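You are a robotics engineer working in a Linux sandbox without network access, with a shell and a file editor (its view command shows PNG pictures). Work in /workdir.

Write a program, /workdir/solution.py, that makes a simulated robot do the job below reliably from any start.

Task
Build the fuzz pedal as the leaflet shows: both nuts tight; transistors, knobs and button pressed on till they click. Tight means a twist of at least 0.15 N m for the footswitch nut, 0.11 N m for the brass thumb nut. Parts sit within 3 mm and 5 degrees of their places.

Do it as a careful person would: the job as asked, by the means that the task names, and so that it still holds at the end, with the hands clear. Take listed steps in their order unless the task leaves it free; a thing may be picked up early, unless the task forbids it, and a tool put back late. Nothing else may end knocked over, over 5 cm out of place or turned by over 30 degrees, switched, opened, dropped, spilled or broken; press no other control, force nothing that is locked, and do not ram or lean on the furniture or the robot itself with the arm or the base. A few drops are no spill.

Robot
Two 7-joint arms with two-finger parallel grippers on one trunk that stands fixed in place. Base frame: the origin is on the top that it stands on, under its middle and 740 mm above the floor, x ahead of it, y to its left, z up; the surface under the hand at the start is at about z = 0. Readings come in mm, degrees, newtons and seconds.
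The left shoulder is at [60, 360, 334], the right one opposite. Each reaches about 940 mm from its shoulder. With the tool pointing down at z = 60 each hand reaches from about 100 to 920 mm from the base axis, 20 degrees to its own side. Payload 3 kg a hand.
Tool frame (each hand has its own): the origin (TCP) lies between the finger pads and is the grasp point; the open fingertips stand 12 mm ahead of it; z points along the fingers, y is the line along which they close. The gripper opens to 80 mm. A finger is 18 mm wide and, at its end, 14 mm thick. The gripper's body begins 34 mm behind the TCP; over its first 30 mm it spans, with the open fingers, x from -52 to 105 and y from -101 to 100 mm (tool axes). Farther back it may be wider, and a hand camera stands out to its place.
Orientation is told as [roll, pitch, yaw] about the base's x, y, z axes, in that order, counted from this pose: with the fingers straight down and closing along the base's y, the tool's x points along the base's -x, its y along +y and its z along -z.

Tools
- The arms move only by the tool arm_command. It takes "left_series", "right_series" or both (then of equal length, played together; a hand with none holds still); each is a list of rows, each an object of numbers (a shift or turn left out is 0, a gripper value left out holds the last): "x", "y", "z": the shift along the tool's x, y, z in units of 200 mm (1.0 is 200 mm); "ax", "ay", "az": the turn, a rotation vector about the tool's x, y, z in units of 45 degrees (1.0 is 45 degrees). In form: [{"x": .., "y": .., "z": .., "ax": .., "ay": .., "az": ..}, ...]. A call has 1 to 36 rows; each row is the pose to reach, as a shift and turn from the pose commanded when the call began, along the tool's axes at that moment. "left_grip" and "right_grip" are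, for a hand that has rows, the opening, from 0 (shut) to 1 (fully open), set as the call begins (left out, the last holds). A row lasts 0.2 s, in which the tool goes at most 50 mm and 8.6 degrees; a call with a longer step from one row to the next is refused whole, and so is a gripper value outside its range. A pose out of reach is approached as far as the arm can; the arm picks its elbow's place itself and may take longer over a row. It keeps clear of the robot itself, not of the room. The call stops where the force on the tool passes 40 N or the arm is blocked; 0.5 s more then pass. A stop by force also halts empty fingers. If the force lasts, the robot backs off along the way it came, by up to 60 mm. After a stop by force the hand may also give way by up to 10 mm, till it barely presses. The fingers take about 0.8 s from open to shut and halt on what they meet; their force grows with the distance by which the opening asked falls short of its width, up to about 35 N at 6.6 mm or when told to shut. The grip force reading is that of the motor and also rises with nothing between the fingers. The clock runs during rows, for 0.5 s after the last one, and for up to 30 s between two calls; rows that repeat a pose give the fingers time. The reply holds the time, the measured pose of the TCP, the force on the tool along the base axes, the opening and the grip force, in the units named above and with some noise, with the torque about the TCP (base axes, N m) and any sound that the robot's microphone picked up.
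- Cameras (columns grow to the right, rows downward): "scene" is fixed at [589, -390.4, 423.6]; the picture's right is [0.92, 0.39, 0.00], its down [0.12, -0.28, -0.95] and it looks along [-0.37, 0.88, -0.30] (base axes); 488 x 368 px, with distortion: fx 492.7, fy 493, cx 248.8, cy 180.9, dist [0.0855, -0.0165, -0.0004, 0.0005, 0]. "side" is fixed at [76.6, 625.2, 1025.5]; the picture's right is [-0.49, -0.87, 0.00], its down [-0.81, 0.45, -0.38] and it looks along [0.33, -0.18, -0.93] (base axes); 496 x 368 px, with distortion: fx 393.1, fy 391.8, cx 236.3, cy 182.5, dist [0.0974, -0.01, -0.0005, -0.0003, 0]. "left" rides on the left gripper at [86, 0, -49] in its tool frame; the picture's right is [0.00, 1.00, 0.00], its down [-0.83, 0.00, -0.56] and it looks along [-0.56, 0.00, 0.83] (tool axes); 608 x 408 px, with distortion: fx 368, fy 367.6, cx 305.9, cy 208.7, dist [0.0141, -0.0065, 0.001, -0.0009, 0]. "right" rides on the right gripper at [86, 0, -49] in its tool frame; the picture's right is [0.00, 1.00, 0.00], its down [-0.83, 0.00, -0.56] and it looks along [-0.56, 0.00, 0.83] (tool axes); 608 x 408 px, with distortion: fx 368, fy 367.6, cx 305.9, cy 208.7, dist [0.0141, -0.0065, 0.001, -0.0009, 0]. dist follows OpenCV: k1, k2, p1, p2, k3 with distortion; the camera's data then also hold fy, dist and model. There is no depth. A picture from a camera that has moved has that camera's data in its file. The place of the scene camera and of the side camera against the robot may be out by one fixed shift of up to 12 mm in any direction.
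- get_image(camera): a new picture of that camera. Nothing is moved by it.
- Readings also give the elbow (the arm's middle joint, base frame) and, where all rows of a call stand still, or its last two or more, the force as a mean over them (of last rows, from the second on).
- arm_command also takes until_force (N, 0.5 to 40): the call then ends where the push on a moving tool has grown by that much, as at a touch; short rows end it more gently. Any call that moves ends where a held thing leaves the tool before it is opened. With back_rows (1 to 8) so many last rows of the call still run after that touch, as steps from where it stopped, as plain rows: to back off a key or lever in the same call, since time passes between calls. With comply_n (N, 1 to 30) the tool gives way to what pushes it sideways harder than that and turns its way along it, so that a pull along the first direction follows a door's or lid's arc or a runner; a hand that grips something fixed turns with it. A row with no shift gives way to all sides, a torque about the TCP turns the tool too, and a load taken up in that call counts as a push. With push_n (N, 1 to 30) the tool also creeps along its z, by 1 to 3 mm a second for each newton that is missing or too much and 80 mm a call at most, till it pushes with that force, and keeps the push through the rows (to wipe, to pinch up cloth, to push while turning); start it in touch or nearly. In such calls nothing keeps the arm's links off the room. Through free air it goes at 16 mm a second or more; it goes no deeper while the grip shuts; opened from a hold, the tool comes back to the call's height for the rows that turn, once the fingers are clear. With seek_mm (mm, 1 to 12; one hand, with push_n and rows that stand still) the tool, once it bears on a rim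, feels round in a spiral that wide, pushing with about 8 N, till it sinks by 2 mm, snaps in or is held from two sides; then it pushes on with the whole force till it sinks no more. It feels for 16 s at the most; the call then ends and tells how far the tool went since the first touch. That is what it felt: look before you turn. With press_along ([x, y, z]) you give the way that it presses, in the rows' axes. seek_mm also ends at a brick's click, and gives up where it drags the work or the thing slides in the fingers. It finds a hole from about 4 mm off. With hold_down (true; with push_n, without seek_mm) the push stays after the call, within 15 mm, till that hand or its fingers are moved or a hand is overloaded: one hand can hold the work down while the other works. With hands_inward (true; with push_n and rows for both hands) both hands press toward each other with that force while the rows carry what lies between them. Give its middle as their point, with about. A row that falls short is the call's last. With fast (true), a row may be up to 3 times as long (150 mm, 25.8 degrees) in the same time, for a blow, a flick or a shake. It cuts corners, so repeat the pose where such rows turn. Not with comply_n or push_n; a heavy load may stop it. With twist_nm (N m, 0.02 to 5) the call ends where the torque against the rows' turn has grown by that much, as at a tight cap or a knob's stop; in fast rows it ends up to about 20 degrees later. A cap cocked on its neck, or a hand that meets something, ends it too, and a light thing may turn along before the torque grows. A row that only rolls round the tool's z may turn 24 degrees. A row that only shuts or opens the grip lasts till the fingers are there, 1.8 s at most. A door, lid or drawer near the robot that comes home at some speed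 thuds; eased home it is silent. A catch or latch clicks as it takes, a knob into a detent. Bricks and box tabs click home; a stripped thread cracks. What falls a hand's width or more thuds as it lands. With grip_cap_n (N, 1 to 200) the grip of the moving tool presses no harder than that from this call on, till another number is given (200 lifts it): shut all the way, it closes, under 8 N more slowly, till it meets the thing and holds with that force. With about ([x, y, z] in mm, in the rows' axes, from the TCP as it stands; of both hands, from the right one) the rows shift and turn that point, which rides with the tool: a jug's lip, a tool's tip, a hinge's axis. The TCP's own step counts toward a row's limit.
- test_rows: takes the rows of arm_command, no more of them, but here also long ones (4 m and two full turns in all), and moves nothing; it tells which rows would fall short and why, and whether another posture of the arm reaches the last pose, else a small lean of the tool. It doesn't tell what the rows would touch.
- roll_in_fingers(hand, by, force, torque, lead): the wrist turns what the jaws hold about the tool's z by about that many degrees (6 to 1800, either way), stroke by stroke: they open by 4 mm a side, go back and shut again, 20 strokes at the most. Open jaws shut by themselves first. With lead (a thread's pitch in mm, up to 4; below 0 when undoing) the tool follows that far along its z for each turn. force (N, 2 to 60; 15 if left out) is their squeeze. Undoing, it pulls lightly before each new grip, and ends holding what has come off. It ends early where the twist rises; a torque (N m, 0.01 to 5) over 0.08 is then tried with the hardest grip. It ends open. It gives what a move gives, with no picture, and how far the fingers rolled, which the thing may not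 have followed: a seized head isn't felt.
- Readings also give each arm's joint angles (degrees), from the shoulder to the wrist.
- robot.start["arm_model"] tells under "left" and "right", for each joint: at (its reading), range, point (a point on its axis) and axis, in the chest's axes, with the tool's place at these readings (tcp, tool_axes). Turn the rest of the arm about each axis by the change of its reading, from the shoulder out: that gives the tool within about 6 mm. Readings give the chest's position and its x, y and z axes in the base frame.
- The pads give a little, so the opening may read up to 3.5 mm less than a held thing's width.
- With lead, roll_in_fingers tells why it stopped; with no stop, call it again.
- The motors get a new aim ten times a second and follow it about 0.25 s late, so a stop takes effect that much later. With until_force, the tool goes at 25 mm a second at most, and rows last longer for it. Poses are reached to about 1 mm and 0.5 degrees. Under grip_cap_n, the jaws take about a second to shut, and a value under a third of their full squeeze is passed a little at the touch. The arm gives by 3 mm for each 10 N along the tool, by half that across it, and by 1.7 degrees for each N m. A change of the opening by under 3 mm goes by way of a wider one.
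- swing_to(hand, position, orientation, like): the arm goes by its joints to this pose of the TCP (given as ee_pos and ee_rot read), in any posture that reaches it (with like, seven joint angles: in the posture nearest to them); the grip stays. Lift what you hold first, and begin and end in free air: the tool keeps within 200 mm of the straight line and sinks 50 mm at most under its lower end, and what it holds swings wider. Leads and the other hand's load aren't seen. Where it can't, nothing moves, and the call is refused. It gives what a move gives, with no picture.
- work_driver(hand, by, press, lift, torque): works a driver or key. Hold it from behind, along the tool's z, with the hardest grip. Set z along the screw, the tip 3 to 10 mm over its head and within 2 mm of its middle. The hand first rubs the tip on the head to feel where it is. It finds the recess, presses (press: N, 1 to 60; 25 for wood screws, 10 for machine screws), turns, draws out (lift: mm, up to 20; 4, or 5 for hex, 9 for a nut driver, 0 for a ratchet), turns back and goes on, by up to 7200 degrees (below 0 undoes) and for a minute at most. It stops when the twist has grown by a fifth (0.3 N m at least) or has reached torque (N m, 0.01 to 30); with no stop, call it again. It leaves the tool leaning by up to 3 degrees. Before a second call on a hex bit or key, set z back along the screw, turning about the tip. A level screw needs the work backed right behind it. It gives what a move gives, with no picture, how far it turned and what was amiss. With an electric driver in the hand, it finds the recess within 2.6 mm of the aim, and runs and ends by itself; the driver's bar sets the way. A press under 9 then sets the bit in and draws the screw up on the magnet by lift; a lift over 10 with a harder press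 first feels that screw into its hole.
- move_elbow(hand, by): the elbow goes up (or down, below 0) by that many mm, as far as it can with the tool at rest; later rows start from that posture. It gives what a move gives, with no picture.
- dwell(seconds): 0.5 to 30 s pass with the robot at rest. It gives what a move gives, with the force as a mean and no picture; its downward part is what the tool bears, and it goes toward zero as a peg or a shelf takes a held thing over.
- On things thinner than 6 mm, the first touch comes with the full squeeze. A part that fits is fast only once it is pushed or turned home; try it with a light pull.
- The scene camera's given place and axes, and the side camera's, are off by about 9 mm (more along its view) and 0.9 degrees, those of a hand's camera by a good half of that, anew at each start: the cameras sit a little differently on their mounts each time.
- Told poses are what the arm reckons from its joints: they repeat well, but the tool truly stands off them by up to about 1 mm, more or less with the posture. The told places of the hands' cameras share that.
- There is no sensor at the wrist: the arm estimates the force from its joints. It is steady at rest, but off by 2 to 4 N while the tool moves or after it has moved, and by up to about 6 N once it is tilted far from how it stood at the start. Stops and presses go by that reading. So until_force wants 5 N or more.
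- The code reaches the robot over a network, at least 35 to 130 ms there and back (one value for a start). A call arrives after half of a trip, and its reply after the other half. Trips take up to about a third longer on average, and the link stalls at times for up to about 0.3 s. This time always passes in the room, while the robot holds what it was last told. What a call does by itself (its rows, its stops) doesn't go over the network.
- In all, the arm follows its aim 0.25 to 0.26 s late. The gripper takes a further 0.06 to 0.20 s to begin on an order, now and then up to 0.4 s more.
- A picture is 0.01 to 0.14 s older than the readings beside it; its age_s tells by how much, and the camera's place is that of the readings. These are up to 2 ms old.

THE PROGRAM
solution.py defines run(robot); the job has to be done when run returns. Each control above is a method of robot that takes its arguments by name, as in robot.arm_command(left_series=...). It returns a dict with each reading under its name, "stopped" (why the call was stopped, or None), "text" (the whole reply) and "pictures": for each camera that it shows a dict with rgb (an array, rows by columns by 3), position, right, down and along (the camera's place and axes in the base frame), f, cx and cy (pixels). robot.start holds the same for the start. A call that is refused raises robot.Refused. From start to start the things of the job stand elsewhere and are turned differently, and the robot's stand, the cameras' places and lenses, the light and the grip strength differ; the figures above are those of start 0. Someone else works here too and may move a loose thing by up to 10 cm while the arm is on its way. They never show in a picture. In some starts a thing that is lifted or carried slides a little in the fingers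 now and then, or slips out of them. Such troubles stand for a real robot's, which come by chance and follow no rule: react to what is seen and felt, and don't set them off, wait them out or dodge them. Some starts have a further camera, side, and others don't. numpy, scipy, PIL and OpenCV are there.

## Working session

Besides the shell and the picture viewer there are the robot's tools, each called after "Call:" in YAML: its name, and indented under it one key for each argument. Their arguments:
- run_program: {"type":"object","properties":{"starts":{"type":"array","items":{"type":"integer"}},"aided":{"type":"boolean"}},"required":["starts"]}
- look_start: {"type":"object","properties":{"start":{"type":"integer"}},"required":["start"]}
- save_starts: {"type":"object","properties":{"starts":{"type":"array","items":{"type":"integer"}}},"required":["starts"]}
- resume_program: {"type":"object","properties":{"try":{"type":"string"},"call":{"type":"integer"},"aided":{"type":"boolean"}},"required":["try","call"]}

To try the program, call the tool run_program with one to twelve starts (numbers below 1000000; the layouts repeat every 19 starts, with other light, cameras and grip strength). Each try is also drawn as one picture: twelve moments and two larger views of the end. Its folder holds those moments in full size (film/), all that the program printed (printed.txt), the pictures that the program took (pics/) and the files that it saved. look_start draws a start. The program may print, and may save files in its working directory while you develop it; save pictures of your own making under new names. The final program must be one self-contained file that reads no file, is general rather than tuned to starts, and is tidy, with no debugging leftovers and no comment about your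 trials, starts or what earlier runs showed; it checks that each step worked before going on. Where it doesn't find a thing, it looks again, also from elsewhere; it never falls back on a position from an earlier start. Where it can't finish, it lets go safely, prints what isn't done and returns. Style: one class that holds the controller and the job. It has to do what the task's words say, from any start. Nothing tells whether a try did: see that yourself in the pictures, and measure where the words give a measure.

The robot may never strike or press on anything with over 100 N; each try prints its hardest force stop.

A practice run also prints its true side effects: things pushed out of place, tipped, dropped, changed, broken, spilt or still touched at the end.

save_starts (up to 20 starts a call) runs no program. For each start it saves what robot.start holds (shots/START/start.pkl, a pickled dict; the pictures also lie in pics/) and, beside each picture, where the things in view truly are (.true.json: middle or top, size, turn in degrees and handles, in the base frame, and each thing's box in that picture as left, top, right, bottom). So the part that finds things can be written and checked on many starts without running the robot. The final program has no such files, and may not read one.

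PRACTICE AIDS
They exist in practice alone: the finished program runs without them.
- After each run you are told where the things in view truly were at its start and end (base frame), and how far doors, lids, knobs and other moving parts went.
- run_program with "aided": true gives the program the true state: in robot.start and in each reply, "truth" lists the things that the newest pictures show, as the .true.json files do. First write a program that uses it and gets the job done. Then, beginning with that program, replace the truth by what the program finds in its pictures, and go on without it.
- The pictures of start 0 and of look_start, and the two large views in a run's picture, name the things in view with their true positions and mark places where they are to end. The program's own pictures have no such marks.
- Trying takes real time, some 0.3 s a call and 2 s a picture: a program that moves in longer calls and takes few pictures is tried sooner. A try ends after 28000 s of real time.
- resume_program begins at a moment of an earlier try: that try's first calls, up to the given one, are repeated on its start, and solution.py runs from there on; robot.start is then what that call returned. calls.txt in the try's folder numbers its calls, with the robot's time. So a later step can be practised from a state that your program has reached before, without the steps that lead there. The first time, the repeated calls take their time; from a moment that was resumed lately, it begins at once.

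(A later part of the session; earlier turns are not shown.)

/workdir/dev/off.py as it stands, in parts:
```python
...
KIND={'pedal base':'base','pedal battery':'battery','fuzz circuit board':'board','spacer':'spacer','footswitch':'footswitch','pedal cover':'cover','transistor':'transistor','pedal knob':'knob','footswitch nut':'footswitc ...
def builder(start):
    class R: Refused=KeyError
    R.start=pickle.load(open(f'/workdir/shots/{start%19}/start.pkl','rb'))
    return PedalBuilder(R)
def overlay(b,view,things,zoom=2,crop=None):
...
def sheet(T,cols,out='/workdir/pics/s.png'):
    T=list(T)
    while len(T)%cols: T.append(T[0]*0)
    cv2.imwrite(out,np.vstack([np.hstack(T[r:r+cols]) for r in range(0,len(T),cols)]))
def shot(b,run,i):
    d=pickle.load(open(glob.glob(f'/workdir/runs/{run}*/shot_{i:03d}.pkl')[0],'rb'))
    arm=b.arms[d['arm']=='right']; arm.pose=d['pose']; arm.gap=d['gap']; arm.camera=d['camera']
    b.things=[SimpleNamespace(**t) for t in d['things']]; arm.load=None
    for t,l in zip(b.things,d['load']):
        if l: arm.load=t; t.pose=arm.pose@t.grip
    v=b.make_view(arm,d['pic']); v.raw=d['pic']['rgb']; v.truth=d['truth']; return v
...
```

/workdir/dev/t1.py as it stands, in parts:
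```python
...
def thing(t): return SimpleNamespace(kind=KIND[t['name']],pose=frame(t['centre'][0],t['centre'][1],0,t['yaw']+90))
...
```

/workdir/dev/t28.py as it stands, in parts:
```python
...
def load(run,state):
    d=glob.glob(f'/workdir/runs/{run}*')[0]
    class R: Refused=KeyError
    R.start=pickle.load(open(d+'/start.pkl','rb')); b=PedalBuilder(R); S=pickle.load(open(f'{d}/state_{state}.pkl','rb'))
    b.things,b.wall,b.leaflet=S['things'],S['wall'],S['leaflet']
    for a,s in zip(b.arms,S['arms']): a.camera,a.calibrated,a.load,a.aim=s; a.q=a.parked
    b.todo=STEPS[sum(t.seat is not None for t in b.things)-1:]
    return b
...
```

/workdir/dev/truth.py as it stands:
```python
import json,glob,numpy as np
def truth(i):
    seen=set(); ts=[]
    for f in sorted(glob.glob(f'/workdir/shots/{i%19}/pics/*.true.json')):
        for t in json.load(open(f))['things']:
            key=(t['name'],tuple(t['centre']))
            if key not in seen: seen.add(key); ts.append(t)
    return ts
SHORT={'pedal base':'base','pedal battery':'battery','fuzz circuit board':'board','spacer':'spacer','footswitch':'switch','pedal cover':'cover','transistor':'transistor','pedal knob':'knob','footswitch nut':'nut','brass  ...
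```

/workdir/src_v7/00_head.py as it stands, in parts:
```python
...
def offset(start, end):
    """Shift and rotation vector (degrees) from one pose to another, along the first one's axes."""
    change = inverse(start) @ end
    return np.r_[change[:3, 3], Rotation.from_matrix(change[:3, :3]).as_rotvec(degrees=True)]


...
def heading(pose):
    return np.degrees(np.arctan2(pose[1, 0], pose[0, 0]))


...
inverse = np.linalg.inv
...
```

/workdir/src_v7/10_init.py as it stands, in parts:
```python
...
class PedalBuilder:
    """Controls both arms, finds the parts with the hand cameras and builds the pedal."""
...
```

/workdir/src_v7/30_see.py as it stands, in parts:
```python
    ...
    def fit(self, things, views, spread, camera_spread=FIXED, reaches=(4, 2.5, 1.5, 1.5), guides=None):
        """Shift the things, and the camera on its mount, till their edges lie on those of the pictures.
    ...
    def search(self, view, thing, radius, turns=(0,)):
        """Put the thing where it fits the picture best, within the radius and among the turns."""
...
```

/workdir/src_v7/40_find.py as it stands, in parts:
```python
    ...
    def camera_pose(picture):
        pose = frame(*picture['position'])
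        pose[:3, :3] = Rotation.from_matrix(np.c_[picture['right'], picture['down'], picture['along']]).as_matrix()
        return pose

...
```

```bash
cd /workdir && grep -h "locate footswitch nut" runs/063*/trace.txt runs/056*/trace.txt | cut -c1-120 | head -70; grep -h calibrated runs/063*/trace.txt
```

```text
[1117s #711 p183] locate footswitch nut 0.86 134 [-0.94 -0.03  0.09  0.   -0.    0.  ] [75. 75.]
[1119s #713 p184] locate footswitch nut 0.75 136 [ 0.48  0.49  0.44 -0.   -0.    0.  ] [97.]
[384s #284 p94] locate footswitch nut 0.63 137 [-0.52  0.87  0.01 -0.    0.   -0.  ] [45. 45.]
[386s #286 p95] locate footswitch nut 0.52 137 [-0.14 -0.15  0.2  -0.    0.   -0.  ] [81.]
[679s #469 p128] locate footswitch nut 0.88 135 [-0.42  0.5   0.09  0.   -0.    0.  ] [78. 78.]
[681s #471 p129] locate footswitch nut 0.73 136 [-0.05  0.03  0.17  0.   -0.    0.  ] [135.]
[704s #490 p135] locate footswitch nut 0.71 135 [ 0.5   0.51  0.07 -0.   -0.    0.  ] [55. 56.]
[705s #492 p136] locate footswitch nut 0.76 136 [-0.12 -0.14  0.11  0.   -0.   -0.  ] [135.]
[546s #358 p109] locate footswitch nut 0.51 137 [ 0.82 -0.04 -0.02 -0.    0.   -0.  ] [29. 29.]
[547s #360 p110] locate footswitch nut 0.52 137 [-0.33 -0.81 -0.04 -0.    0.    0.  ] [56.]
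[1030s #669 p175] locate footswitch nut 0.78 134 [-0.51 -0.56  0.11 -0.   -0.    0.  ] [64. 64.]
[1032s #671 p176] locate footswitch nut 0.61 136 [-0.12  0.01  0.14 -0.   -0.    0.  ] [100.]
[842s #548 p147] locate footswitch nut 0.68 136 [ 0.63 -0.31  0.03 -0.   -0.    0.  ] [51. 51.]
[843s #550 p148] locate footswitch nut 0.69 136 [ 0.02  0.05  0.1  -0.   -0.    0.  ] [104.]
[425s #299 p91] locate footswitch nut 0.62 136 [-1.63  0.52 -0.01 -0.   -0.    0.  ] [34. 43.]
[426s #301 p92] locate footswitch nut 0.53 136 [-0.45  0.16  0.01  0.    0.    0.  ] [77.]
[904s #607 p151] locate footswitch nut 0.86 133 [-0.94 -0.16  0.14 -0.   -0.    0.  ] [74. 74.]
[905s #609 p152] locate footswitch nut 0.65 136 [ 0.15  0.58  0.39 -0.   -0.    0.  ] [119.]
[908s #601 p163] locate footswitch nut 0.49 136 [-0.84  1.73 -0.02  0.   -0.   -0.  ] [26. 23.]
[910s #603 p164] locate footswitch nut 0.20 136 [-0.01  0.97  0.25 -0.   -0.    0.  ] [8.]
[948s #623 p169] locate footswitch nut 0.52 136 [-0.26  0.59  0.02 -0.   -0.   -0.  ] [30. 22. -6. -0.  0.  9.  5. -6.]
[950s #625 p170] locate footswitch nut 0.19 137 [-0.41 -0.37  0.1   0.   -0.   -0.  ] [7.]
[974s #638 p173] locate footswitch nut 0.55 137 [-2.09  5.44  0.06  0.   -0.   -0.  ] [ -6.  34.  -2.  -4. -10.  -1.   8
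[976s #640 p174] locate footswitch nut 0.13 137 [ 0.44  0.35  0.14  0.   -0.   -0.  ] [14.]
[999s #652 p177] locate footswitch nut 0.58 137 [-2.7   5.53  0.07  0.   -0.   -0.  ] [-6. 38. -8. -6. -3. -2.  3. -3.]
[1000s #654 p178] locate footswitch nut 0.19 136 [ 1.21 -0.45  0.09 -0.   -0.   -0.  ] [14.]
[1022s #666 p181] locate footswitch nut 0.53 137 [-0.6   3.01  0.02 -0.   -0.   -0.  ] [-15.  31.   1.  -3.  -0.  15.   
[1023s #668 p182] locate footswitch nut 0.22 136 [ 0.2   0.95  0.02 -0.    0.   -0.  ] [22.]
[1047s #681 p185] locate footswitch nut 0.50 137 [-2.07  2.85  0.02  0.   -0.    0.  ] [-16.  27. -10.  -2.   4.   0.  -
[1048s #683 p186] locate footswitch nut 0.15 137 [-0.27  0.38 -0.02  0.   -0.    0.  ] [4.]
[1071s #696 p189] locate footswitch nut 0.46 137 [-2.09  4.76  0.04  0.   -0.   -0.  ] [ -7.  23. -12. -10.  -9.  -4.  1
[1073s #698 p190] locate footswitch nut 0.21 137 [ 0.87  0.5   0.07 -0.    0.   -0.  ] [9.]
[770s #516 p139] locate footswitch nut 0.82 134 [-0.52 -0.76  0.13  0.   -0.    0.  ] [70. 70.]
[772s #518 p140] locate footswitch nut 0.67 136 [-0.17  0.23  0.18  0.   -0.    0.01] [115.]
[759s #501 p129] locate footswitch nut 0.93 135 [-0.79 -0.11  0.09  0.   -0.    0.  ] [86. 84.]
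[760s #503 p130] locate footswitch nut 0.67 136 [-0.12 -0.05  0.14  0.   -0.    0.  ] [130.]
[951s #598 p156] locate footswitch nut 0.69 134 [-0.1   0.93 -0.01 -0.   -0.   -0.  ] [52. 52.]
[953s #600 p157] locate footswitch nut 0.68 136 [ 0.33 -0.43  0.34  0.   -0.   -0.  ] [87.]
[1449s #889 p221] locate footswitch nut 0.74 131 [ 0.33  0.21  0.01 -0.   -0.   -0.  ] [53. 53.  8.  4. 13.  9.  3.  5.]
[1451s #891 p222] locate footswitch nut 0.61 136 [ 0.42 -0.09  0.45 -0.   -0.    0.  ] [103.]
[1541s #936 p241] locate footswitch nut 0.75 137 [-0.01  5.02  0.03 -0.63  0.    0.  ] [ 43. -15. -18. -25. -18.  61. -1
[1543s #938 p242] locate footswitch nut 0.39 137 [ 0.01  0.05 -0.11  0.13 -0.    0.  ] [80.]
[1558s #949 p245] locate footswitch nut 0.48 136 [ 0.01 -4.5   8.91 -0.08 -0.   -0.  ] [ 11. -15. -27. -19. -13.  19.  -
[1560s #951 p246] locate footswitch nut 0.11 85 [-0.01  0.07  0.7   0.08 -0.   -0.  ] [-1.]
[1724s #1041 p281] locate footswitch nut 0.69 136 [-0.08  0.57  0.03 -0.   -0.    0.  ] [47. 48. 19. 17.  1. 14.  7. 12.
[1726s #1043 p282] locate footswitch nut 0.60 136 [ 0.85  0.19  0.45 -0.   -0.   -0.  ] [80.]
[1003s #646 p162] locate footswitch nut 0.69 135 [ 0.11  0.26 -0.01  0.   -0.    0.  ] [53. 53.]
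[1005s #648 p163] locate footswitch nut 0.55 128 [ 1.21 -0.22  0.13  0.   -0.   -0.  ] [88.]
[1022s #661 p165] locate footswitch nut 0.59 133 [-0.45 -0.56  0.02  0.   -0.   -0.  ] [39. 38.]
[1024s #663 p166] locate footswitch nut 0.55 135 [-0.1   0.11  0.03  0.   -0.   -0.  ] [65.]
[824s #518 p139] locate footswitch nut 0.64 137 [ 0.38 -1.02  0.04  0.    0.   -0.  ]
[826s #520 p140] locate footswitch nut 0.44 274 [ 0.   -0.05 -0.    0.    0.   -0.  ]
[851s #535 p144] locate footswitch nut 0.66 137 [ 2.92  0.4   0.02  0.   -0.   -0.  ]
[852s #537 p145] locate footswitch nut 0.62 274 [ 0.42 -0.09 -0.35  0.    0.   -0.  ]
[882s #554 p147] locate footswitch nut 0.44 135 [-2.02  0.69 -0.02 -0.   -0.    0.  ]
[910s #567 p151] locate footswitch nut 0.67 135 [-0.97 -0.4   0.08 -0.   -0.   -0.  ]
[911s #569 p152] locate footswitch nut 0.69 271 [-0.15  0.03  0.41 -0.   -0.    0.  ]
[760s #483 p130] locate footswitch nut 0.60 134 [ 0.51  0.09  0.06  0.   -0.   -0.  ]
[762s #485 p131] locate footswitch nut 0.58 270 [-0.11  0.21  0.34  0.   -0.    0.01]
[790s #501 p133] locate footswitch nut 0.81 134 [-0.63 -0.22  0.16  0.   -0.    0.  ]
[793s #503 p134] locate footswitch nut 0.72 270 [-0.11  0.03  0.28 -0.   -0.    0.  ]
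[797s #514 p138] locate footswitch nut 0.84 133 [-1.14 -0.62  0.07  0.   -0.    0.  ]
[798s #516 p139] locate footswitch nut 0.75 269 [-0.06 -0.01  0.32  0.   -0.   -0.  ]
[727s #443 p122] locate footswitch nut 0.82 136 [ 0.03  0.51  0.01 -0.   -0.   -0.01]
[729s #445 p123] locate footswitch nut 0.73 272 [ 0.04 -0.04  0.03 -0.   -0.   -0.01]
[820s #497 p137] locate footswitch nut 0.58 137 [-0.4   0.04 -0.03  0.   -0.   -0.  ]
[822s #499 p138] locate footswitch nut 0.53 274 [-0.24  0.08  0.15 -0.   -0.    0.  ]
[839s #511 p140] locate footswitch nut 0.70 134 [ 0.35  0.37 -0.04  0.   -0.   -0.  ]
[840s #513 p141] locate footswitch nut 0.49 270 [ 0.09  0.03  0.23  0.   -0.    0.  ]
[836s #542 p145] locate footswitch nut 0.70 137 [ 1.37  0.06  0.16 -0.   -0.    0.  ]
[94s #52 p19] calibrated left cover 5 0.89 [-0.43  4.1  -7.22  0.24 -0.18 -0.59]
[74s #49 p21] calibrated left base 8 0.81 [-0.99 -5.23  7.43 -0.17  0.27 -0.21]
[204s #135 p51] calibrated right base 7 0.71 [  1.22  -1.9  -10.38   0.21  -0.54  -0.05]
[82s #50 p21] calibrated right cover 6 0.94 [-2.43 -0.45  9.26  0.23 -0.53  0.51]
[112s #69 p29] calibrated left board 8 0.77 [ 1.79 -1.62  5.81  0.42 -0.03  0.07]
[76s #47 p21] calibrated left cover 8 0.87 [-0.81  4.09 -1.38  0.14  0.91  0.43]
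[134s #65 p28] calibrated right cover 7 0.96 [-4.75 -2.92  1.96 -0.14  0.02  0.17]
[88s #54 p22] calibrated left base 6 0.74 [-3.21 -2.72 10.62  0.12  0.57 -0.17]
[119s #74 p30] calibrated right base 8 0.81 [-1.04  2.19  2.01 -0.   -0.04  0.25]
[76s #48 p19] calibrated right base 7 0.80 [ 3.05 -0.71 13.76 -0.05 -0.59 -0.31]
[107s #66 p27] calibrated left cover 8 0.66 [ 0.65  6.    5.74 -0.23 -0.17 -0.16]
[79s #49 p20] calibrated right base 8 0.81 [ 1.72 -1.11  5.09 -0.49 -0.27  0.52]
[108s #67 p28] calibrated left board 8 0.77 [-1.73 -0.94 -5.53 -0.14  0.36  0.16]
[97s #62 p24] calibrated right base 8 0.80 [ 2.64 -0.67 -4.42 -0.29  0.05  0.51]
[127s #80 p32] calibrated left base 8 0.76 [1.34 2.98 5.16 0.76 0.14 0.65]
[87s #52 p21] calibrated left base 8 0.80 [-3.84  4.99 -4.81  0.4  -0.05 -0.16]
[117s #70 p28] calibrated right cover 6 0.94 [ -5.46  -4.11 -11.53   0.2    0.14   0.18]
[81s #48 p20] calibrated right board 8 0.82 [-1.94 -2.37 -0.76  0.38 -0.29  0.14]
[115s #67 p28] calibrated left board 8 0.77 [ 4.97 -1.62  6.08  0.06  0.02  0.37]
[93s #53 p22] calibrated right base 7 0.82 [ 1.76 -4.15  4.71 -0.26 -0.06 -0.16]
[86s #49 p19] calibrated left cover 5 0.97 [-0.22  5.69  3.48  0.39  0.38  0.13]
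```

```bash
cd /workdir && cat > dev/t36.py <<'E'
exec(open('/workdir/dev/off.py').read())
run=sys.argv[1]; d=glob.glob(f'/workdir/runs/{run}*')[0]
b=builder(int(d.split('start')[1])); ids=range(int(sys.argv[2]),int(sys.argv[3])+1); kind=sys.argv[4]
views=[shot(b,run,i) for i in ids]; arm=views[0].arm; thing=[t for t in b.things if t.kind==kind][0]
print([(t['centre'],t['yaw']+90) for t in views[0].truth if KIND.get(t['name'])==kind], thing.pose[:3,3],heading(thing.pose))
cam0=arm.camera
for rnd in range(3):
    known=thing.pose; guides=[]; vs=[]; T=[]
    for view in views:
        if rnd==0: b.search(view,thing,28,(-4,0,4))
        share,count=b.fit([thing],[view],(8,8,8,.7,.7,3),reaches=(10,6,4,2.5,1.5))
        print(rnd,round(share,2),count,offset(known,thing.pose)); T.append(overlay(b,view,[thing],1))
        if share>.65 and count>80: vs.append(view); guides.append(inverse(view.tool@arm.camera)@thing.pose)
        thing.pose=known
    b.fit([thing],vs,(20,20,1,0,0,5),(5,5,5,1,1,1),(80,20,6),guides); print('guided',offset(cam0,arm.camera),thing.pose[:3,3])
    share,_=b.fit([thing],vs,(2,2,1,0,0,1),(2,2,2,.5,.5,.5)); print('final',share,offset(cam0,arm.camera),thing.pose[:3,3],heading(thing.pose))
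    if rnd==0: sheet(T,3)
E
python3 dev/t36.py 063_start164 20 27 cover
```

```text
[([378.0, 338.0, 22.0], -11.0)] [376.25 329.88   0.  ] -10.793293218322427
0 0.94 160 [-4.73  7.91 10.54  0.07  0.01 -0.21]
0 0.92 248 [-4.11  1.51  9.41  0.02  0.13 -0.21]
0 0.93 392 [ 5.13 12.98  5.59 -0.01 -0.07 -0.16]
0 0.87 263 [-8.29  2.71  5.01  0.34  0.01 -0.27]
0 0.96 273 [-9.84  8.68  4.58  0.35  0.21  0.09]
0 0.94 273 [ 1.3  -1.16  5.24  0.02  0.33 -0.04]
0 0.98 276 [ 6.35  7.95  9.42 -0.08 -0.23 -0.17]
0 0.86 274 [ 6.39  8.45  8.56 -0.25 -0.17 -0.2 ]
guided [ 0.62  5.73  6.14 -0.08 -0.07 -0.4 ] [377.01 336.53   3.95]
final 0.6633753 [ 0.65  6.    5.74 -0.23 -0.17 -0.16] [376.52 336.64   4.85] -10.813940015100197
1 0.92 160 [ 2.79 -1.64  0.19  0.05  0.05 -0.03]
1 0.95 248 [ 1.93 -0.01 -0.65  0.04  0.04 -0.02]
1 0.94 392 [-0.04 -0.02  0.01  0.    0.18 -0.06]
1 0.89 263 [-0.06  1.09 -1.01  0.3  -0.19 -0.13]
1 0.95 273 [-0.13 -0.26 -1.02  0.11  0.08  0.14]
1 0.93 273 [-0.02  0.78 -0.76  0.26  0.17  0.02]
1 0.98 276 [-0.11 -0.09 -0.3   0.06 -0.08  0.02]
1 0.86 267 [-0.42  0.33 -0.7  -0.14 -0.   -0.06]
guided [ 0.81  5.84  6.02 -0.1  -0.16 -0.31] [376.9 336.6   4.2]
final 0.680632 [ 0.63  6.09  5.58 -0.22 -0.17 -0.16] [376.47 336.67   4.98] -10.814533429248218
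2 0.92 160 [ 2.9  -1.69  0.2   0.07  0.05 -0.03]
2 0.96 248 [ 2.05 -0.01 -0.61  0.04  0.07 -0.02]
2 0.94 392 [ 0.02 -0.    0.03 -0.    0.18 -0.07]
2 0.89 263 [ 0.01  1.07 -1.01  0.31 -0.21 -0.15]
2 0.96 273 [-0.13 -0.29 -0.97  0.1   0.11  0.13]
2 0.93 273 [ 0.07  0.74 -0.73  0.27  0.17  0.02]
2 0.99 276 [-0.1  -0.08 -0.24  0.07 -0.12  0.03]
2 0.87 266 [-0.4   0.34 -0.64 -0.12  0.01 -0.08]
guided [ 0.79  5.85  6.03 -0.1  -0.15 -0.31] [376.9  336.61   4.2 ]
final 0.6764566 [ 0.64  6.01  5.63 -0.24 -0.17 -0.16] [376.47 336.66   4.94] -10.808967594795941
```

View /workdir/pics/s.png

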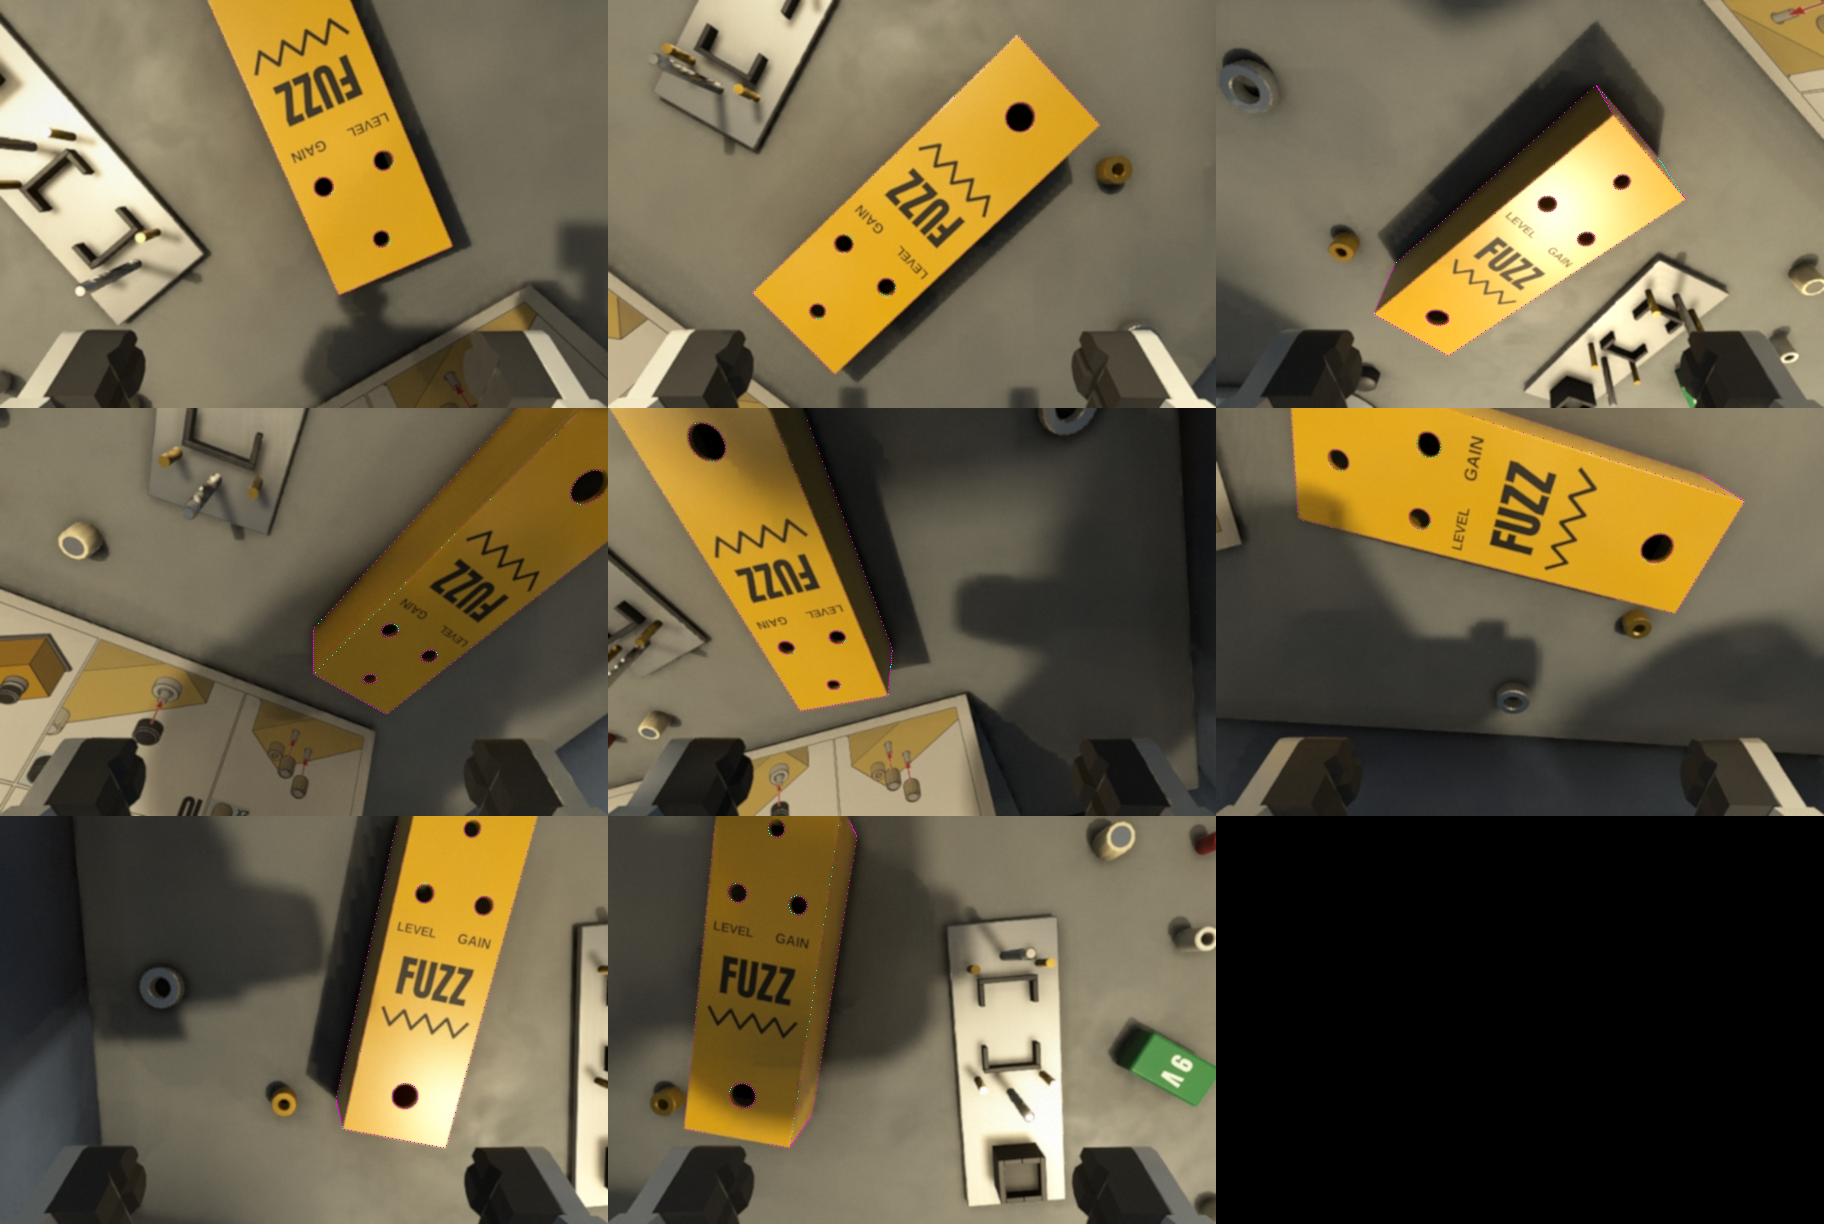

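```bash
cd /workdir && cat > dev/t37.py <<'E'
exec(open('/workdir/dev/off.py').read())
run=sys.argv[1]; d=glob.glob(f'/workdir/runs/{run}*')[0]
st=pickle.load(open(d+'/start.pkl','rb'))
class R: Refused=KeyError; start=st
b=PedalBuilder(R); cams={a.name:a.camera for a in b.arms}
for i in range(int(sys.argv[2]),int(sys.argv[3])+1):
    s=pickle.load(open(f'{d}/shot_{i:03d}.pkl','rb'))
    print(i,s['arm'],offset(s['pose']@cams[s['arm']],b.camera_pose(s['pic'])),s['pic'].get('age_s'),[(t['centre'],t['yaw']) for t in s['truth'] if t['name']=='pedal cover'])
E
python3 dev/t37.py 063_start164 12 30; sed -n 48,72p runs/063_start164/calls.txt | cut -c1-200; cat src/20_arm.py | head -120
```

```text
12 right [-0.42 -0.58 -0.82 -0.06  0.09  0.02] 0.029 [([378.0, 338.0, 22.0], -101.0)]
13 right [-0.52  0.39 -0.09  0.08  0.11 -0.02] 0.027 [([378.0, 338.0, 22.0], -101.0)]
14 right [-0.33 -0.33  0.14  0.05  0.05 -0.07] 0.046 [([378.0, 338.0, 22.0], -101.0)]
15 right [-0.12 -1.08 -0.41  0.04  0.    0.05] 0.023 [([378.0, 338.0, 22.0], -101.0)]
16 right [ 0.41 -0.48 -0.36  0.06 -0.06 -0.  ] 0.023 [([378.0, 338.0, 22.0], -101.0)]
17 right [ 0.72 -0.43 -0.66 -0.11  0.03 -0.02] 0.022 [([378.0, 338.0, 22.0], -101.0)]
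18 right [ 0.63 -1.97 -0.79 -0.17  0.07 -0.  ] 0.017 [([378.0, 338.0, 22.0], -101.0)]
19 right [ 0.4  -1.82 -0.56 -0.11  0.08 -0.01] 0.03 [([378.0, 338.0, 22.0], -101.0)]
20 left [-0.72 -0.08  0.34 -0.01 -0.02 -0.01] 0.034 [([378.0, 338.0, 22.0], -101.0)]
21 left [ 0.12 -1.03  0.37 -0.04  0.13  0.07] 0.029 [([378.0, 338.0, 22.0], -101.0)]
22 left [ 0.78  1.58  0.95 -0.13  0.08 -0.01] 0.037 [([378.0, 338.0, 22.0], -101.0)]
23 left [ 0.33 -0.08 -0.18  0.06  0.07  0.06] 0.03 [([378.0, 338.0, 22.0], -101.0)]
24 left [-0.36  0.14  0.34  0.01 -0.03 -0.  ] 0.042 [([378.0, 338.0, 22.0], -101.0)]
25 left [ 1.25 -0.16  0.07 -0.05  0.07  0.07] 0.048 [([378.0, 338.0, 22.0], -101.0)]
26 left [ 1.56  0.83  0.3  -0.1   0.12  0.09] 0.031 [([378.0, 338.0, 22.0], -101.0)]
27 left [ 1.17  0.94  0.52 -0.15  0.09  0.09] 0.019 [([378.0, 338.0, 22.0], -101.0)]
28 right [-0.62 -0.32 -0.28  0.04  0.02  0.07] 0.031 [([378.0, 338.0, 22.0], -101.0)]
29 right [-0.47 -0.48  0.04  0.07  0.11  0.05] 0.042 [([378.0, 338.0, 22.0], -101.0)]
30 right [-0.54 -0.43 -0.54  0.08  0.12  0.02] 0.046 [([378.0, 338.0, 22.0], -101.0)]
48 75.6 s get_image
49 78.2 s swing_to
50 81.0 s swing_to
51 83.0 s swing_to
52 83.0 s get_image
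53 85.7 s swing_to
54 85.7 s get_image
55 90.3 s swing_to
56 90.4 s get_image
57 94.7 s swing_to
58 94.8 s get_image
59 97.3 s swing_to
60 97.3 s get_image
61 101.5 s swing_to
62 101.6 s get_image
63 104.7 s swing_to
64 104.7 s get_image
65 107.2 s swing_to
66 107.3 s get_image
67 134.2 s swing_to
68 136.6 s swing_to
69 139.0 s swing_to
70 141.3 s swing_to
71 141.4 s get_image
72 142.7 s arm_command
    # ---------------------------------------------------------------- kinematics

    def make_arm(self, hand):
        model = self.robot.start['arm_model'][hand]
        side = -1 if hand == 'left' else 1
        sign = np.array([side, 1, side, -1, side, -1, side])
        zero = np.array([0, 0, 0, 0, 0, 180, 45 * side])
        limits = np.sort(np.radians(np.array(model['range']) * sign[:, None] + zero[:, None]), axis=1)
        arm = SimpleNamespace(
            name=hand, sign=sign, zero=zero, low=limits[:, 0], high=limits[:, 1],
            shoulder=np.add(model['point'][0], self.robot.start['chest position']),
            flange=frame(z=WRIST_TO_TCP), calibrated=False, load=None, roadmap=None, refused=[],
            parked=PARKED + np.radians(zero) * (np.arange(7) == 6))
        arm.low[4], arm.high[4], arm.high[5] = np.radians([-135, 135, 195])
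        self.note(self.robot.start, arm)
        arm.flange = frame(z=WRIST_TO_TCP, yaw=45 * round(heading(inverse(self.links(arm, arm.q)[0, 7]) @ arm.pose) / 45))
        arm.aim, arm.camera = arm.pose, inverse(arm.pose) @ self.camera_pose(self.robot.start['pictures'][hand])
        return arm

    @staticmethod
    def links(arm, postures):
        """The frames of the seven links and of the tool, for each posture."""
        postures = np.atleast_2d(postures)
        frames = np.zeros((len(postures), 8, 4, 4))
        pose = np.eye(4)
        pose[:3, 3] = arm.shoulder
        for joint, (along, twist, up) in enumerate(LINKS):
            c, s = np.cos(postures[:, joint]), np.sin(postures[:, joint])
            ct, st = np.cos(np.radians(twist)), np.sin(np.radians(twist))
            step = np.zeros((len(postures), 4, 4))
            step[:, :3, 0] = np.c_[c, s * ct, s * st]
            step[:, :3, 1] = np.c_[-s, c * ct, c * st]
            step[:, :3, 2] = 0, -st, ct
            step[:, :, 3] = along, -st * up, ct * up, 1
            pose = frames[:, joint] = pose @ step
        frames[:, 7] = pose @ arm.flange
        return frames

    @staticmethod
    def postures(arm, poses, step=5):
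        """All postures that give the tool poses, by the last joint's angle, and the pose that each one gives."""
        last = np.arange(arm.low[6] + 0.05, arm.high[6], np.radians(step))
        index = np.repeat(np.arange(len(poses)), len(last))
        q7 = np.tile(last, len(poses))[:, None]
        hub = (np.asarray(poses) @ inverse(arm.flange))[index]
        x6 = hub[:, :3, 0] * np.cos(q7) - hub[:, :3, 1] * np.sin(q7)
        y6 = -hub[:, :3, 2]
        z6 = np.cross(x6, y6)
        reach = hub[:, :3, 3] - LINKS[6][0] * x6 - arm.shoulder
        bend, upper, fore = LINKS[3][0], LINKS[2][2], LINKS[4][2]
        a, b = np.hypot(upper, bend), np.hypot(fore, bend)
        found = []

        def dot(u, v):
            return (u * v).sum(1, keepdims=True)

        with np.errstate(invalid='ignore', divide='ignore'):
            q4 = np.arccos((a * a + b * b - dot(reach, reach)) / (2 * a * b))
            q4 += np.arctan2(upper, bend) + np.arctan2(fore, bend) - 2 * np.pi
            across = bend * (np.cos(q4) - 1) + upper * np.sin(q4)
            along = fore - bend * np.sin(q4) + upper * np.cos(q4)
            spread = np.arccos(along / np.hypot(dot(reach, x6), dot(reach, y6)))
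            for wrist in BOTH:
                q6 = (np.arctan2(dot(reach, x6), dot(reach, y6)) + wrist * spread + 1) % (2 * np.pi) - 1
                z5 = x6 * np.sin(q6) + y6 * np.cos(q6)
                x4 = (reach - along * z5) / across
                q5 = np.arctan2(dot(x4, z6), dot(x4, x6 * np.cos(q6) - y6 * np.sin(q6)))
                z3, x3 = x4 * np.sin(q4) + z5 * np.cos(q4), x4 * np.cos(q4) - z5 * np.sin(q4)
                for lean in BOTH:
                    q1, q2 = np.arctan2(lean * z3[:, 1:2], lean * z3[:, :1]), lean * np.arccos(z3[:, 2:])
                    x2 = np.c_[np.cos(q1) * np.cos(q2), np.sin(q1) * np.cos(q2), -np.sin(q2)]
                    q3 = np.arctan2(x3[:, 1:2] * np.cos(q1) - x3[:, :1] * np.sin(q1), dot(x3, x2))
                    found.append(np.c_[q1, q2, q3, q4, q5, q6, q7])
        found, index = np.vstack(found), np.tile(index, 4)
        valid = ((found > arm.low + 0.04) & (found < arm.high - 0.04)).all(1)
        return found[valid], index[valid]

    def follow(self, arm, postures, poses):
        """The postures that the arm takes on a short straight move to the poses, and whether it gets there."""
        postures = np.atleast_2d(postures).copy()
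        for _ in range(10):
            frames = self.links(arm, postures)
            tool = frames[:, 7]
            turn = Rotation.from_matrix(poses[..., :3, :3] @ tool[:, :3, :3].transpose(0, 2, 1)).as_rotvec()
            error = np.c_[(poses[..., :3, 3] - tool[:, :3, 3]) / 300, turn]
            axes = frames[:, :7, :3, 2]
            rates = np.concatenate([np.cross(axes, tool[:, None, :3, 3] - frames[:, :7, :3, 3]) / 300, axes], 2)
            step = rates @ np.linalg.solve(rates.transpose(0, 2, 1) @ rates + 1e-4 * np.eye(6), error[..., None])
            step = step[..., 0] * np.minimum(1, 0.3 / (np.abs(step).max(1) + 1e-9))
            postures += step
            if np.abs(error).max() < 1e-3:
                break
        inside = ((postures > arm.low + 0.015) & (postures < arm.high - 0.015)).all(1)
        return postures, inside & (np.abs(error).max(1) < 3e-3)

    def balls(self, arm, postures):
        frames = self.links(arm, postures)[:, BALLS[:, 0].astype(int)]
        return (frames[..., :3, :3] @ BALLS[:, 1:4, None])[..., 0] + frames[..., :3, 3]

    # ---------------------------------------------------------------- clearances

    def room_gap(self, points):
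        """Distance of points from the walls, the leaflets, the mast and the feet of both arms."""
        x, y, z = np.moveaxis(points, -1, 0)
        u, v, _ = np.moveaxis(carry(inverse(self.leaflet), points), -1, 0)
        gaps = [self.wall - y, y + 540, self.leaflet[0, 3] + 205 - x,
                solid(z * np.sin(LEAFLET_LEAN) - u * np.cos(LEAFLET_LEAN), v - 210, z - 268),
                solid(np.hypot(x, y) - 50, z - 70), solid(np.abs(x + 24) - 96, np.abs(y) - 28, np.abs(z - 92) - 16),
                np.hypot(x + 15 + 0.1 * z, y) - 28]
        for arm in self.arms:
            ahead, aside = x - arm.shoulder[0], y - arm.shoulder[1]
            gaps.append(solid(np.hypot(ahead - np.clip(ahead, -90, 0), aside) - 73 + 0.08 * z.clip(0, 140), z - 140))
            gaps.append(solid(np.abs(ahead + 70) - 88, np.abs(aside) - 94, z - 22))
        return np.min(gaps, 0)

    def tool_gap(self, poses, load=None):
        """The least distance of the hand and its load from the room, and from the zone that the robot keeps free."""
        hand = BALLS[BALLS[:, 0] == 7]
        marks = carry(poses, KEEP_OFF[:, :3])
        gaps = self.room_gap(carry(poses, hand[:, 1:4])) - hand[:, 4]
```

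```bash
cd /workdir && sed -n 215,380p src/20_arm.py
```

```text
        self.foresee(arm, changes)
        options[arm.name + '_series'] = [dict(zip(('x', 'y', 'z', 'ax', 'ay', 'az'), row.tolist()))
                                         for row in np.array(changes) / np.repeat([200, 45], 3)]
        if opening is not None:
            options[arm.name + '_grip'] = float(np.clip(opening / 80, 0, 1))
        reply = self.call('arm_command', **options)
        arm.aim = arm.pose if reply['stopped'] or 'out of reach' in reply['text'] else arm.aim @ nudge(changes[-1])
        self.check_load(arm, reply)
        if reply['stopped'] and not options.keys() & {'until_force', 'twist_nm'}:
            raise RuntimeError('the hand was stopped on its way')
        return reply

    def check_load(self, arm, reply):
        if arm.load and (arm.gap < arm.load.width - 3 or 'left the tool' in str(reply['stopped'])):
            thing, arm.load = arm.load, None
            self.lose(thing, arm.pose[:3, 3])
            raise RuntimeError(f'the {thing.kind} slipped out of the fingers')

    def move(self, arm, *poses, step=35.0, opening=None, **options):
        """Take the tool straight to one pose after the other."""
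        rows = [np.zeros(6)]
        for pose in poses:
            leg = offset(arm.aim, pose) - rows[-1]
            count = int(np.clip(np.ceil(max(length(leg[:3]) / step, length(leg[3:]) / 7)), 1, 36 // len(poses)))
            rows += list(rows[-1] + np.linspace(0, 1, count + 1)[1:, None] * leg)
        return self.send(arm, rows[1:] or rows, opening, **options)

    def roll(self, arm, angle, opening=None, push=0.0, step=23.0, **options):
        """Set the fingers, then roll the tool about its own axis, pushed so much farther along it."""
        angles = np.linspace(0, angle, int(abs(angle) / step) + 2)
        rows = [FIXED] + [(0, 0, push * (1 + abs(turn) / 600), 0, 0, turn) for turn in angles]
        return self.send(arm, rows, opening, **options)

    def settle(self, arm, pose):
        """Go to a pose in free air and take out what the arm is then still off by."""
        reply = self.move(arm, pose)
        for _ in range(2):
            error = offset(arm.pose, pose)
            if reply['stopped'] or length(error[:2]) < 0.6 and abs(error[2]) < 1.5 and length(error[3:]) < 0.5:
                break
            reply = self.move(arm, arm.aim @ nudge(error))
        return reply

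    @staticmethod
    def allowed(arm, postures):
        """Which postures are not like one to which the robot refused to swing."""
        return np.all([np.abs(postures - old).max(1) > 0.35 for old in arm.refused] + [np.ones(len(postures))], 0)

    def route(self, arm, goal):
        """Postures by which the arm can swing to the goal, clear of everything, or None."""
        def gaps(postures):
            heights = self.lowest(arm, self.links(arm, postures)[:, 7])
            return np.minimum(self.arm_gap(arm, postures, self.other(arm).q), heights - TRAVEL_FLOOR + 20)

        ends = np.array([arm.q, goal])
        margin = min(20.0, gaps(ends).min() - 2)
        if arm.roadmap is None:
            random = np.random.default_rng(0)
            side = np.sign(arm.shoulder[1])
            poses = [frame(x, y * side, z, yaw) @ DOWN for x, y, z, yaw in
                     random.uniform([150, -100, 200, -180], [560, 480, 620, 180], (400, 4))]
            arm.roadmap = random.permutation(self.postures(arm, poses, 25)[0])[:900]
        tools = self.links(arm, ends)[:, 7]
        nodes = [arm.parked[None], arm.roadmap]
        for shift in ((0, 0, 30), (0, 0, 60), (0, 0, 130), (60, 0, 100), (-50, 0, 100), (60, -60, 100), (60, 60, 100)):
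            lifted, reached = self.follow(arm, ends, frame(*shift) @ tools)
            nodes.append(lifted[reached])
        nodes = np.vstack(nodes)
        nodes = np.vstack([ends, nodes[(gaps(nodes) > 25) & self.allowed(arm, nodes)]])
        weights = np.array([1.5, 1.5, 1.5, 1.2, 1, 1, 0.5])
        remaining = length((nodes - goal) * weights)
        tolls = 0.3 + bool(arm.load) * (self.links(arm, nodes)[:, 7, 2, 3] - tools[:, 2, 3].max()).clip(0) / 100
        queue, parents = [(0.0, 0.0, 0, 0)], {}
        for _ in range(4000):
            if not queue:
                break
            _, cost, node, parent = heapq.heappop(queue)
            if node in parents:
                continue
            count = int(np.abs(nodes[node] - nodes[parent]).max() / 0.05) + 2
            leg = np.linspace(nodes[parent], nodes[node], count)
            near = np.minimum(length(leg - ends[0]), length(leg - ends[1]))
            if node and (gaps(leg) < np.minimum(20, margin + 30 * near)).any():
                continue
            parents[node] = parent
            if node == 1:
                path = [1]
                while path[0]:
                    path.insert(0, parents[path[0]])
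                return nodes[path]
            costs = cost + length((nodes - nodes[node]) * weights) + tolls
            for after in np.r_[1, np.argsort(costs + remaining)[:30], np.argsort(costs)[:30]]:
                heapq.heappush(queue, (costs[after] + 1.5 * remaining[after], costs[after], after, node))
        return None

    def swing(self, arm, start, end):
        """Swing along one leg of a route, in halves where need be; False if the arm did not get to its end."""
        track = self.links(arm, np.linspace(start, end, 9))[:, 7]
        bow = track[:, :3, 3] - np.linspace(track[0, :3, 3], track[-1, :3, 3], 9)
        angles = Rotation.from_matrix((track[-1] @ DOWN)[:3, :3]).as_euler('xyz', degrees=True)
        reply = None
        if length(bow).max() < 120 and track[:, 2, 3].min() > track[[0, -1], 2, 3].min() - 30:
            try:
                reply = self.call('swing_to', hand=arm.name, position=track[-1, :3, 3].tolist(),
                                  orientation=angles.tolist(), like=((np.degrees(end) - arm.zero) * arm.sign).tolist())
            except self.robot.Refused as refusal:
                self.trace('swing refused', refusal, arm, np.degrees(arm.q).round(1).tolist(), np.degrees(end).round(1).tolist())
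        if reply is None:
            middle = (start + end) / 2
            return np.abs(end - start).max() > 0.3 and self.swing(arm, start, middle) and self.swing(arm, middle, end)
        there = not reply['stopped'] and length(offset(arm.pose, track[-1])[:3]) < 8
        self.trace('swing', arm, end, there)
        arm.aim = track[-1] if there else arm.pose
        self.check_load(arm, reply)
        return there

    def travel(self, arm, goal):
        """Park the other arm and swing to a posture; False if there is no way."""
        other = self.other(arm)
        if goal is not arm.parked and not self.idle(other) and not self.travel(other, other.parked):
            return False
        for _ in range(3):
            if np.abs(arm.q - goal).max() < 0.01:
                return True
            path = self.route(arm, goal)
            if path is None:
                break
            missed = next((end for start, end in zip(path, path[1:]) if not self.swing(arm, start, end)), None)
            if missed is None:
                return True
            if (missed == goal).all():
                break
            arm.refused.append(missed)
        arm.refused.append(goal)
        return False

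    def options(self, arm, poses, rise=0.0, margin=5.0, start=None):
        """The best posture for each tool pose that the arm can take and also reach from `rise` above it.

        Gives (cost, index of the pose, posture above it), cheapest first. Postures like `start` are cheaper.
        """
        poses = np.reshape(poses, (-1, 4, 4))
        free = np.flatnonzero(self.tool_gap(poses) > margin) if len(poses) else []
        if not len(free):
            return []
        low, index = self.postures(arm, poses[free], 5 if len(free) < 40 else 10)
        if not len(low):
            return []
        index = free[index]
        slack = np.minimum(low - arm.low, arm.high - low)
        cost = (np.clip(0.45 - slack, 0, None) ** 2).sum(1) * 25 + 0.25 * (low[:, [2, 4]] ** 2).sum(1)
        cost += 8 * np.clip(low[:, 3] + 0.8, 0, None) + self.whim * self.random.random(len(poses))[index]
        cost += 0.12 * length(low - arm.q) if start is None else 0.6 * length((low - start) * (1, 1, 1, 1, 1, 1, 0.3))
        gap = np.concatenate([self.arm_gap(arm, low[first:first + 500]) for first in range(0, len(low), 500)])
        cost += ((45 - gap).clip(0) / 20) ** 2 + ((15 - gap).clip(0) / 4) ** 2
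        order = np.lexsort((cost, index))
        order = order[gap[order] > margin]
        order = order[np.arange(len(order)) - np.searchsorted(index[order], index[order]) < 8]
        high, index, cost = low[order], index[order], cost[order]
        for share in (0.5, 1) if rise and len(order) else ():
            high, reached = self.follow(arm, high, above(poses[index], rise * share))
            cost = np.where(reached & (self.arm_gap(arm, high) > margin), cost, np.inf)
        best, usable = {}, np.flatnonzero(np.isfinite(cost) & self.allowed(arm, high))
        for i in usable[np.argsort(cost[usable])]:
            best.setdefault(index[i], (cost[i], index[i], high[i]))
        return list(best.values())
```

```bash
cd /workdir && python3 dev/t37.py 063_start164 28 75 | cut -c1-70; sed -n 72,110p runs/063_start164/calls.txt | tr '\n' ';'
```

```text
28 right [-0.62 -0.32 -0.28  0.04  0.02  0.07] 0.031 [([378.0, 338.0, 
29 right [-0.47 -0.48  0.04  0.07  0.11  0.05] 0.042 [([378.0, 338.0, 
30 right [-0.54 -0.43 -0.54  0.08  0.12  0.02] 0.046 [([378.0, 338.0, 
31 right [ 0.48 -0.92 -0.74 -0.12  0.02  0.01] 0.018 [([378.0, 338.0, 
32 right [ 1.12 -0.76 -0.27 -0.09  0.01  0.04] 0.046 [([378.0, 338.0, 
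33 right [ 0.27 -1.07 -0.85 -0.15  0.08  0.07] 0.037 [([378.0, 338.0, 
34 right [-0.14 -1.07 -0.55 -0.11  0.14  0.06] 0.045 [([378.0, 338.0, 
35 right [ 0.68 -1.48 -0.95 -0.11  0.08  0.02] 0.049 [([378.0, 338.0, 
36 right [ 0.08 -1.12 -0.89 -0.07  0.09  0.05] 0.028 [([378.0, 338.0, 
37 right [ 0.6  -0.96 -0.53 -0.13  0.05 -0.03] 0.021 [([378.0, 338.0, 
38 right [ 0.69 -0.61 -0.66 -0.09  0.1   0.02] 0.017 [([378.0, 338.0, 
39 right [ 0.52 -1.09 -0.68 -0.16  0.06 -0.02] 0.028 [([378.0, 338.0, 
40 right [-0.81 -0.77 -0.82 -0.03  0.16  0.09] 0.037 [([378.0, 338.0, 
41 right [-0.36 -0.71 -0.55 -0.02  0.06  0.05] 0.029 [([378.0, 338.0, 
42 right [-0.54 -0.79 -0.48 -0.04  0.14  0.05] 0.036 [([378.0, 338.0, 
43 right [ 0.25 -0.61 -0.66 -0.07  0.05  0.05] 0.032 [([378.0, 338.0, 
44 right [ 0.29 -1.15 -0.91 -0.03  0.04  0.09] 0.044 [([378.0, 338.0, 
45 right [-0.24 -0.37 -0.13  0.09  0.09  0.01] 0.022 [([378.0, 338.0, 
46 right [-0.49 -0.19  0.11  0.07 -0.   -0.03] 0.036 [([378.0, 338.0, 
47 right [-0.15 -0.15 -0.1   0.08  0.05  0.02] 0.033 [([378.0, 338.0, 
48 right [-0.41  0.15 -0.56  0.29  0.2  -0.05] 0.042 [([378.0, 338.0, 
49 right [-0.1  -0.05 -0.09  0.06  0.01  0.04] 0.039 [([378.0, 338.0, 
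50 right [ 0.18  0.1   0.07  0.07  0.   -0.01] 0.03 [([378.0, 338.0, 2
51 right [ 0.48  0.43  0.05  0.06 -0.02  0.01] 0.042 [([378.0, 338.0, 
52 right [ 0.41 -0.04  0.03 -0.03 -0.03 -0.01] 0.03 [([378.0, 338.0, 2
53 right [ 0.41 -0.07 -0.29 -0.07  0.03 -0.01] 0.022 [([378.0, 338.0, 
54 right [-0.52 -0.14  0.15  0.08  0.02  0.02] 0.038 [([378.0, 338.0, 
55 right [-0.31  0.23  0.15 -0.01 -0.   -0.1 ] 0.036 [([378.0, 338.0, 
56 right [ 0.25  0.14  0.15  0.06 -0.06 -0.02] 0.042 [([378.0, 338.0, 
57 right [-0.18 -0.28  0.41 -0.01 -0.01 -0.03] 0.03 [([378.0, 338.0, 2
58 right [ 0.2  -0.03 -0.15 -0.   -0.   -0.  ] 0.024 [([378.0, 338.0, 
59 right [ 0.02 -0.05 -0.16  0.05  0.03  0.01] 0.03 [([378.0, 338.0, 2
60 right [ 0.06 -0.19  0.05  0.03 -0.02 -0.05] 0.032 [([378.0, 338.0, 
61 right [-0.21  0.02  0.44 -0.01 -0.06  0.05] 0.039 [([378.0, 338.0, 
62 right [-0.85 -0.8  -0.47 -0.13  0.33  0.09] 0.032 [([378.0, 338.0, 
63 right [ 0.16 -1.08 -0.74 -0.04  0.09  0.06] 0.049 [([378.0, 338.0, 
64 right [-0.32 -1.14 -0.71 -0.07  0.11  0.05] 0.033 [([378.0, 338.0, 
65 right [-0.48 -0.67 -0.52 -0.02  0.12  0.06] 0.023 [([378.0, 338.0, 
66 right [-0.66 -0.81 -0.38 -0.01  0.11  0.06] 0.031 [([378.0, 338.0, 
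67 right [-0.56 -0.73 -0.8  -0.08  0.11  0.03] 0.022 [([378.0, 338.0, 
68 right [-0.13  0.1   0.07  0.01 -0.04  0.03] 0.032 [([378.0, 338.0, 
69 right [ 0.14  0.03 -0.1   0.    0.01  0.  ] 0.036 [([304.0, 329.0, 
70 right [ 0.06  0.   -0.23  0.04 -0.03 -0.  ] 0.034 [([283.0, 325.0, 
71 right [ 0.31  0.07 -0.38  0.02 -0.02 -0.03] 0.033 [([283.0, 325.0, 
72 left [-0.65  0.37  0.49 -0.07  0.05 -0.02] 0.044 [([283.0, 325.0, 2
73 left [ 0.98  0.84  0.68 -0.16  0.17 -0.01] 0.027 [([283.0, 325.0, 2
74 left [ 1.56  1.16  0.7  -0.16  0.03  0.06] 0.043 [([283.0, 325.0, 2
75 left [ 0.47  1.49  0.93 -0.17  0.05  0.01] 0.026 [([283.0, 325.0, 2
72 142.7 s arm_command;73 142.7 s get_image;74 144.3 s arm_command;75 145.3 s arm_command;76 145.4 s get_image;77 146.6 s arm_command;78 150.3 s swing_to;79 151.1 s swing_to;80 151.2 s get_image;81 152.9 s arm_command;82 153.0 s get_image;83 154.1 s arm_command;84 156.0 s arm_command;85 157.2 s arm_command;86 158.5 s arm_command;87 159.7 s arm_command;88 159.7 s get_image;89 162.3 s swing_to;90 162.3 s get_image;91 163.6 s arm_command;92 163.6 s get_image;93 166.0 s arm_command;94 167.7 s arm_command;95 167.7 s get_image;96 169.1 s arm_command;97 171.9 s swing_to;98 172.0 s get_image;99 173.8 s arm_command;100 173.9 s get_image;101 175.2 s arm_command;102 179.3 s arm_command;103 180.4 s arm_command;104 181.6 s arm_command;105 182.9 s arm_command;106 183.0 s get_image;107 185.9 s swing_to;108 186.8 s swing_to;109 186.9 s get_image;110 188.6 s arm_command;
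```

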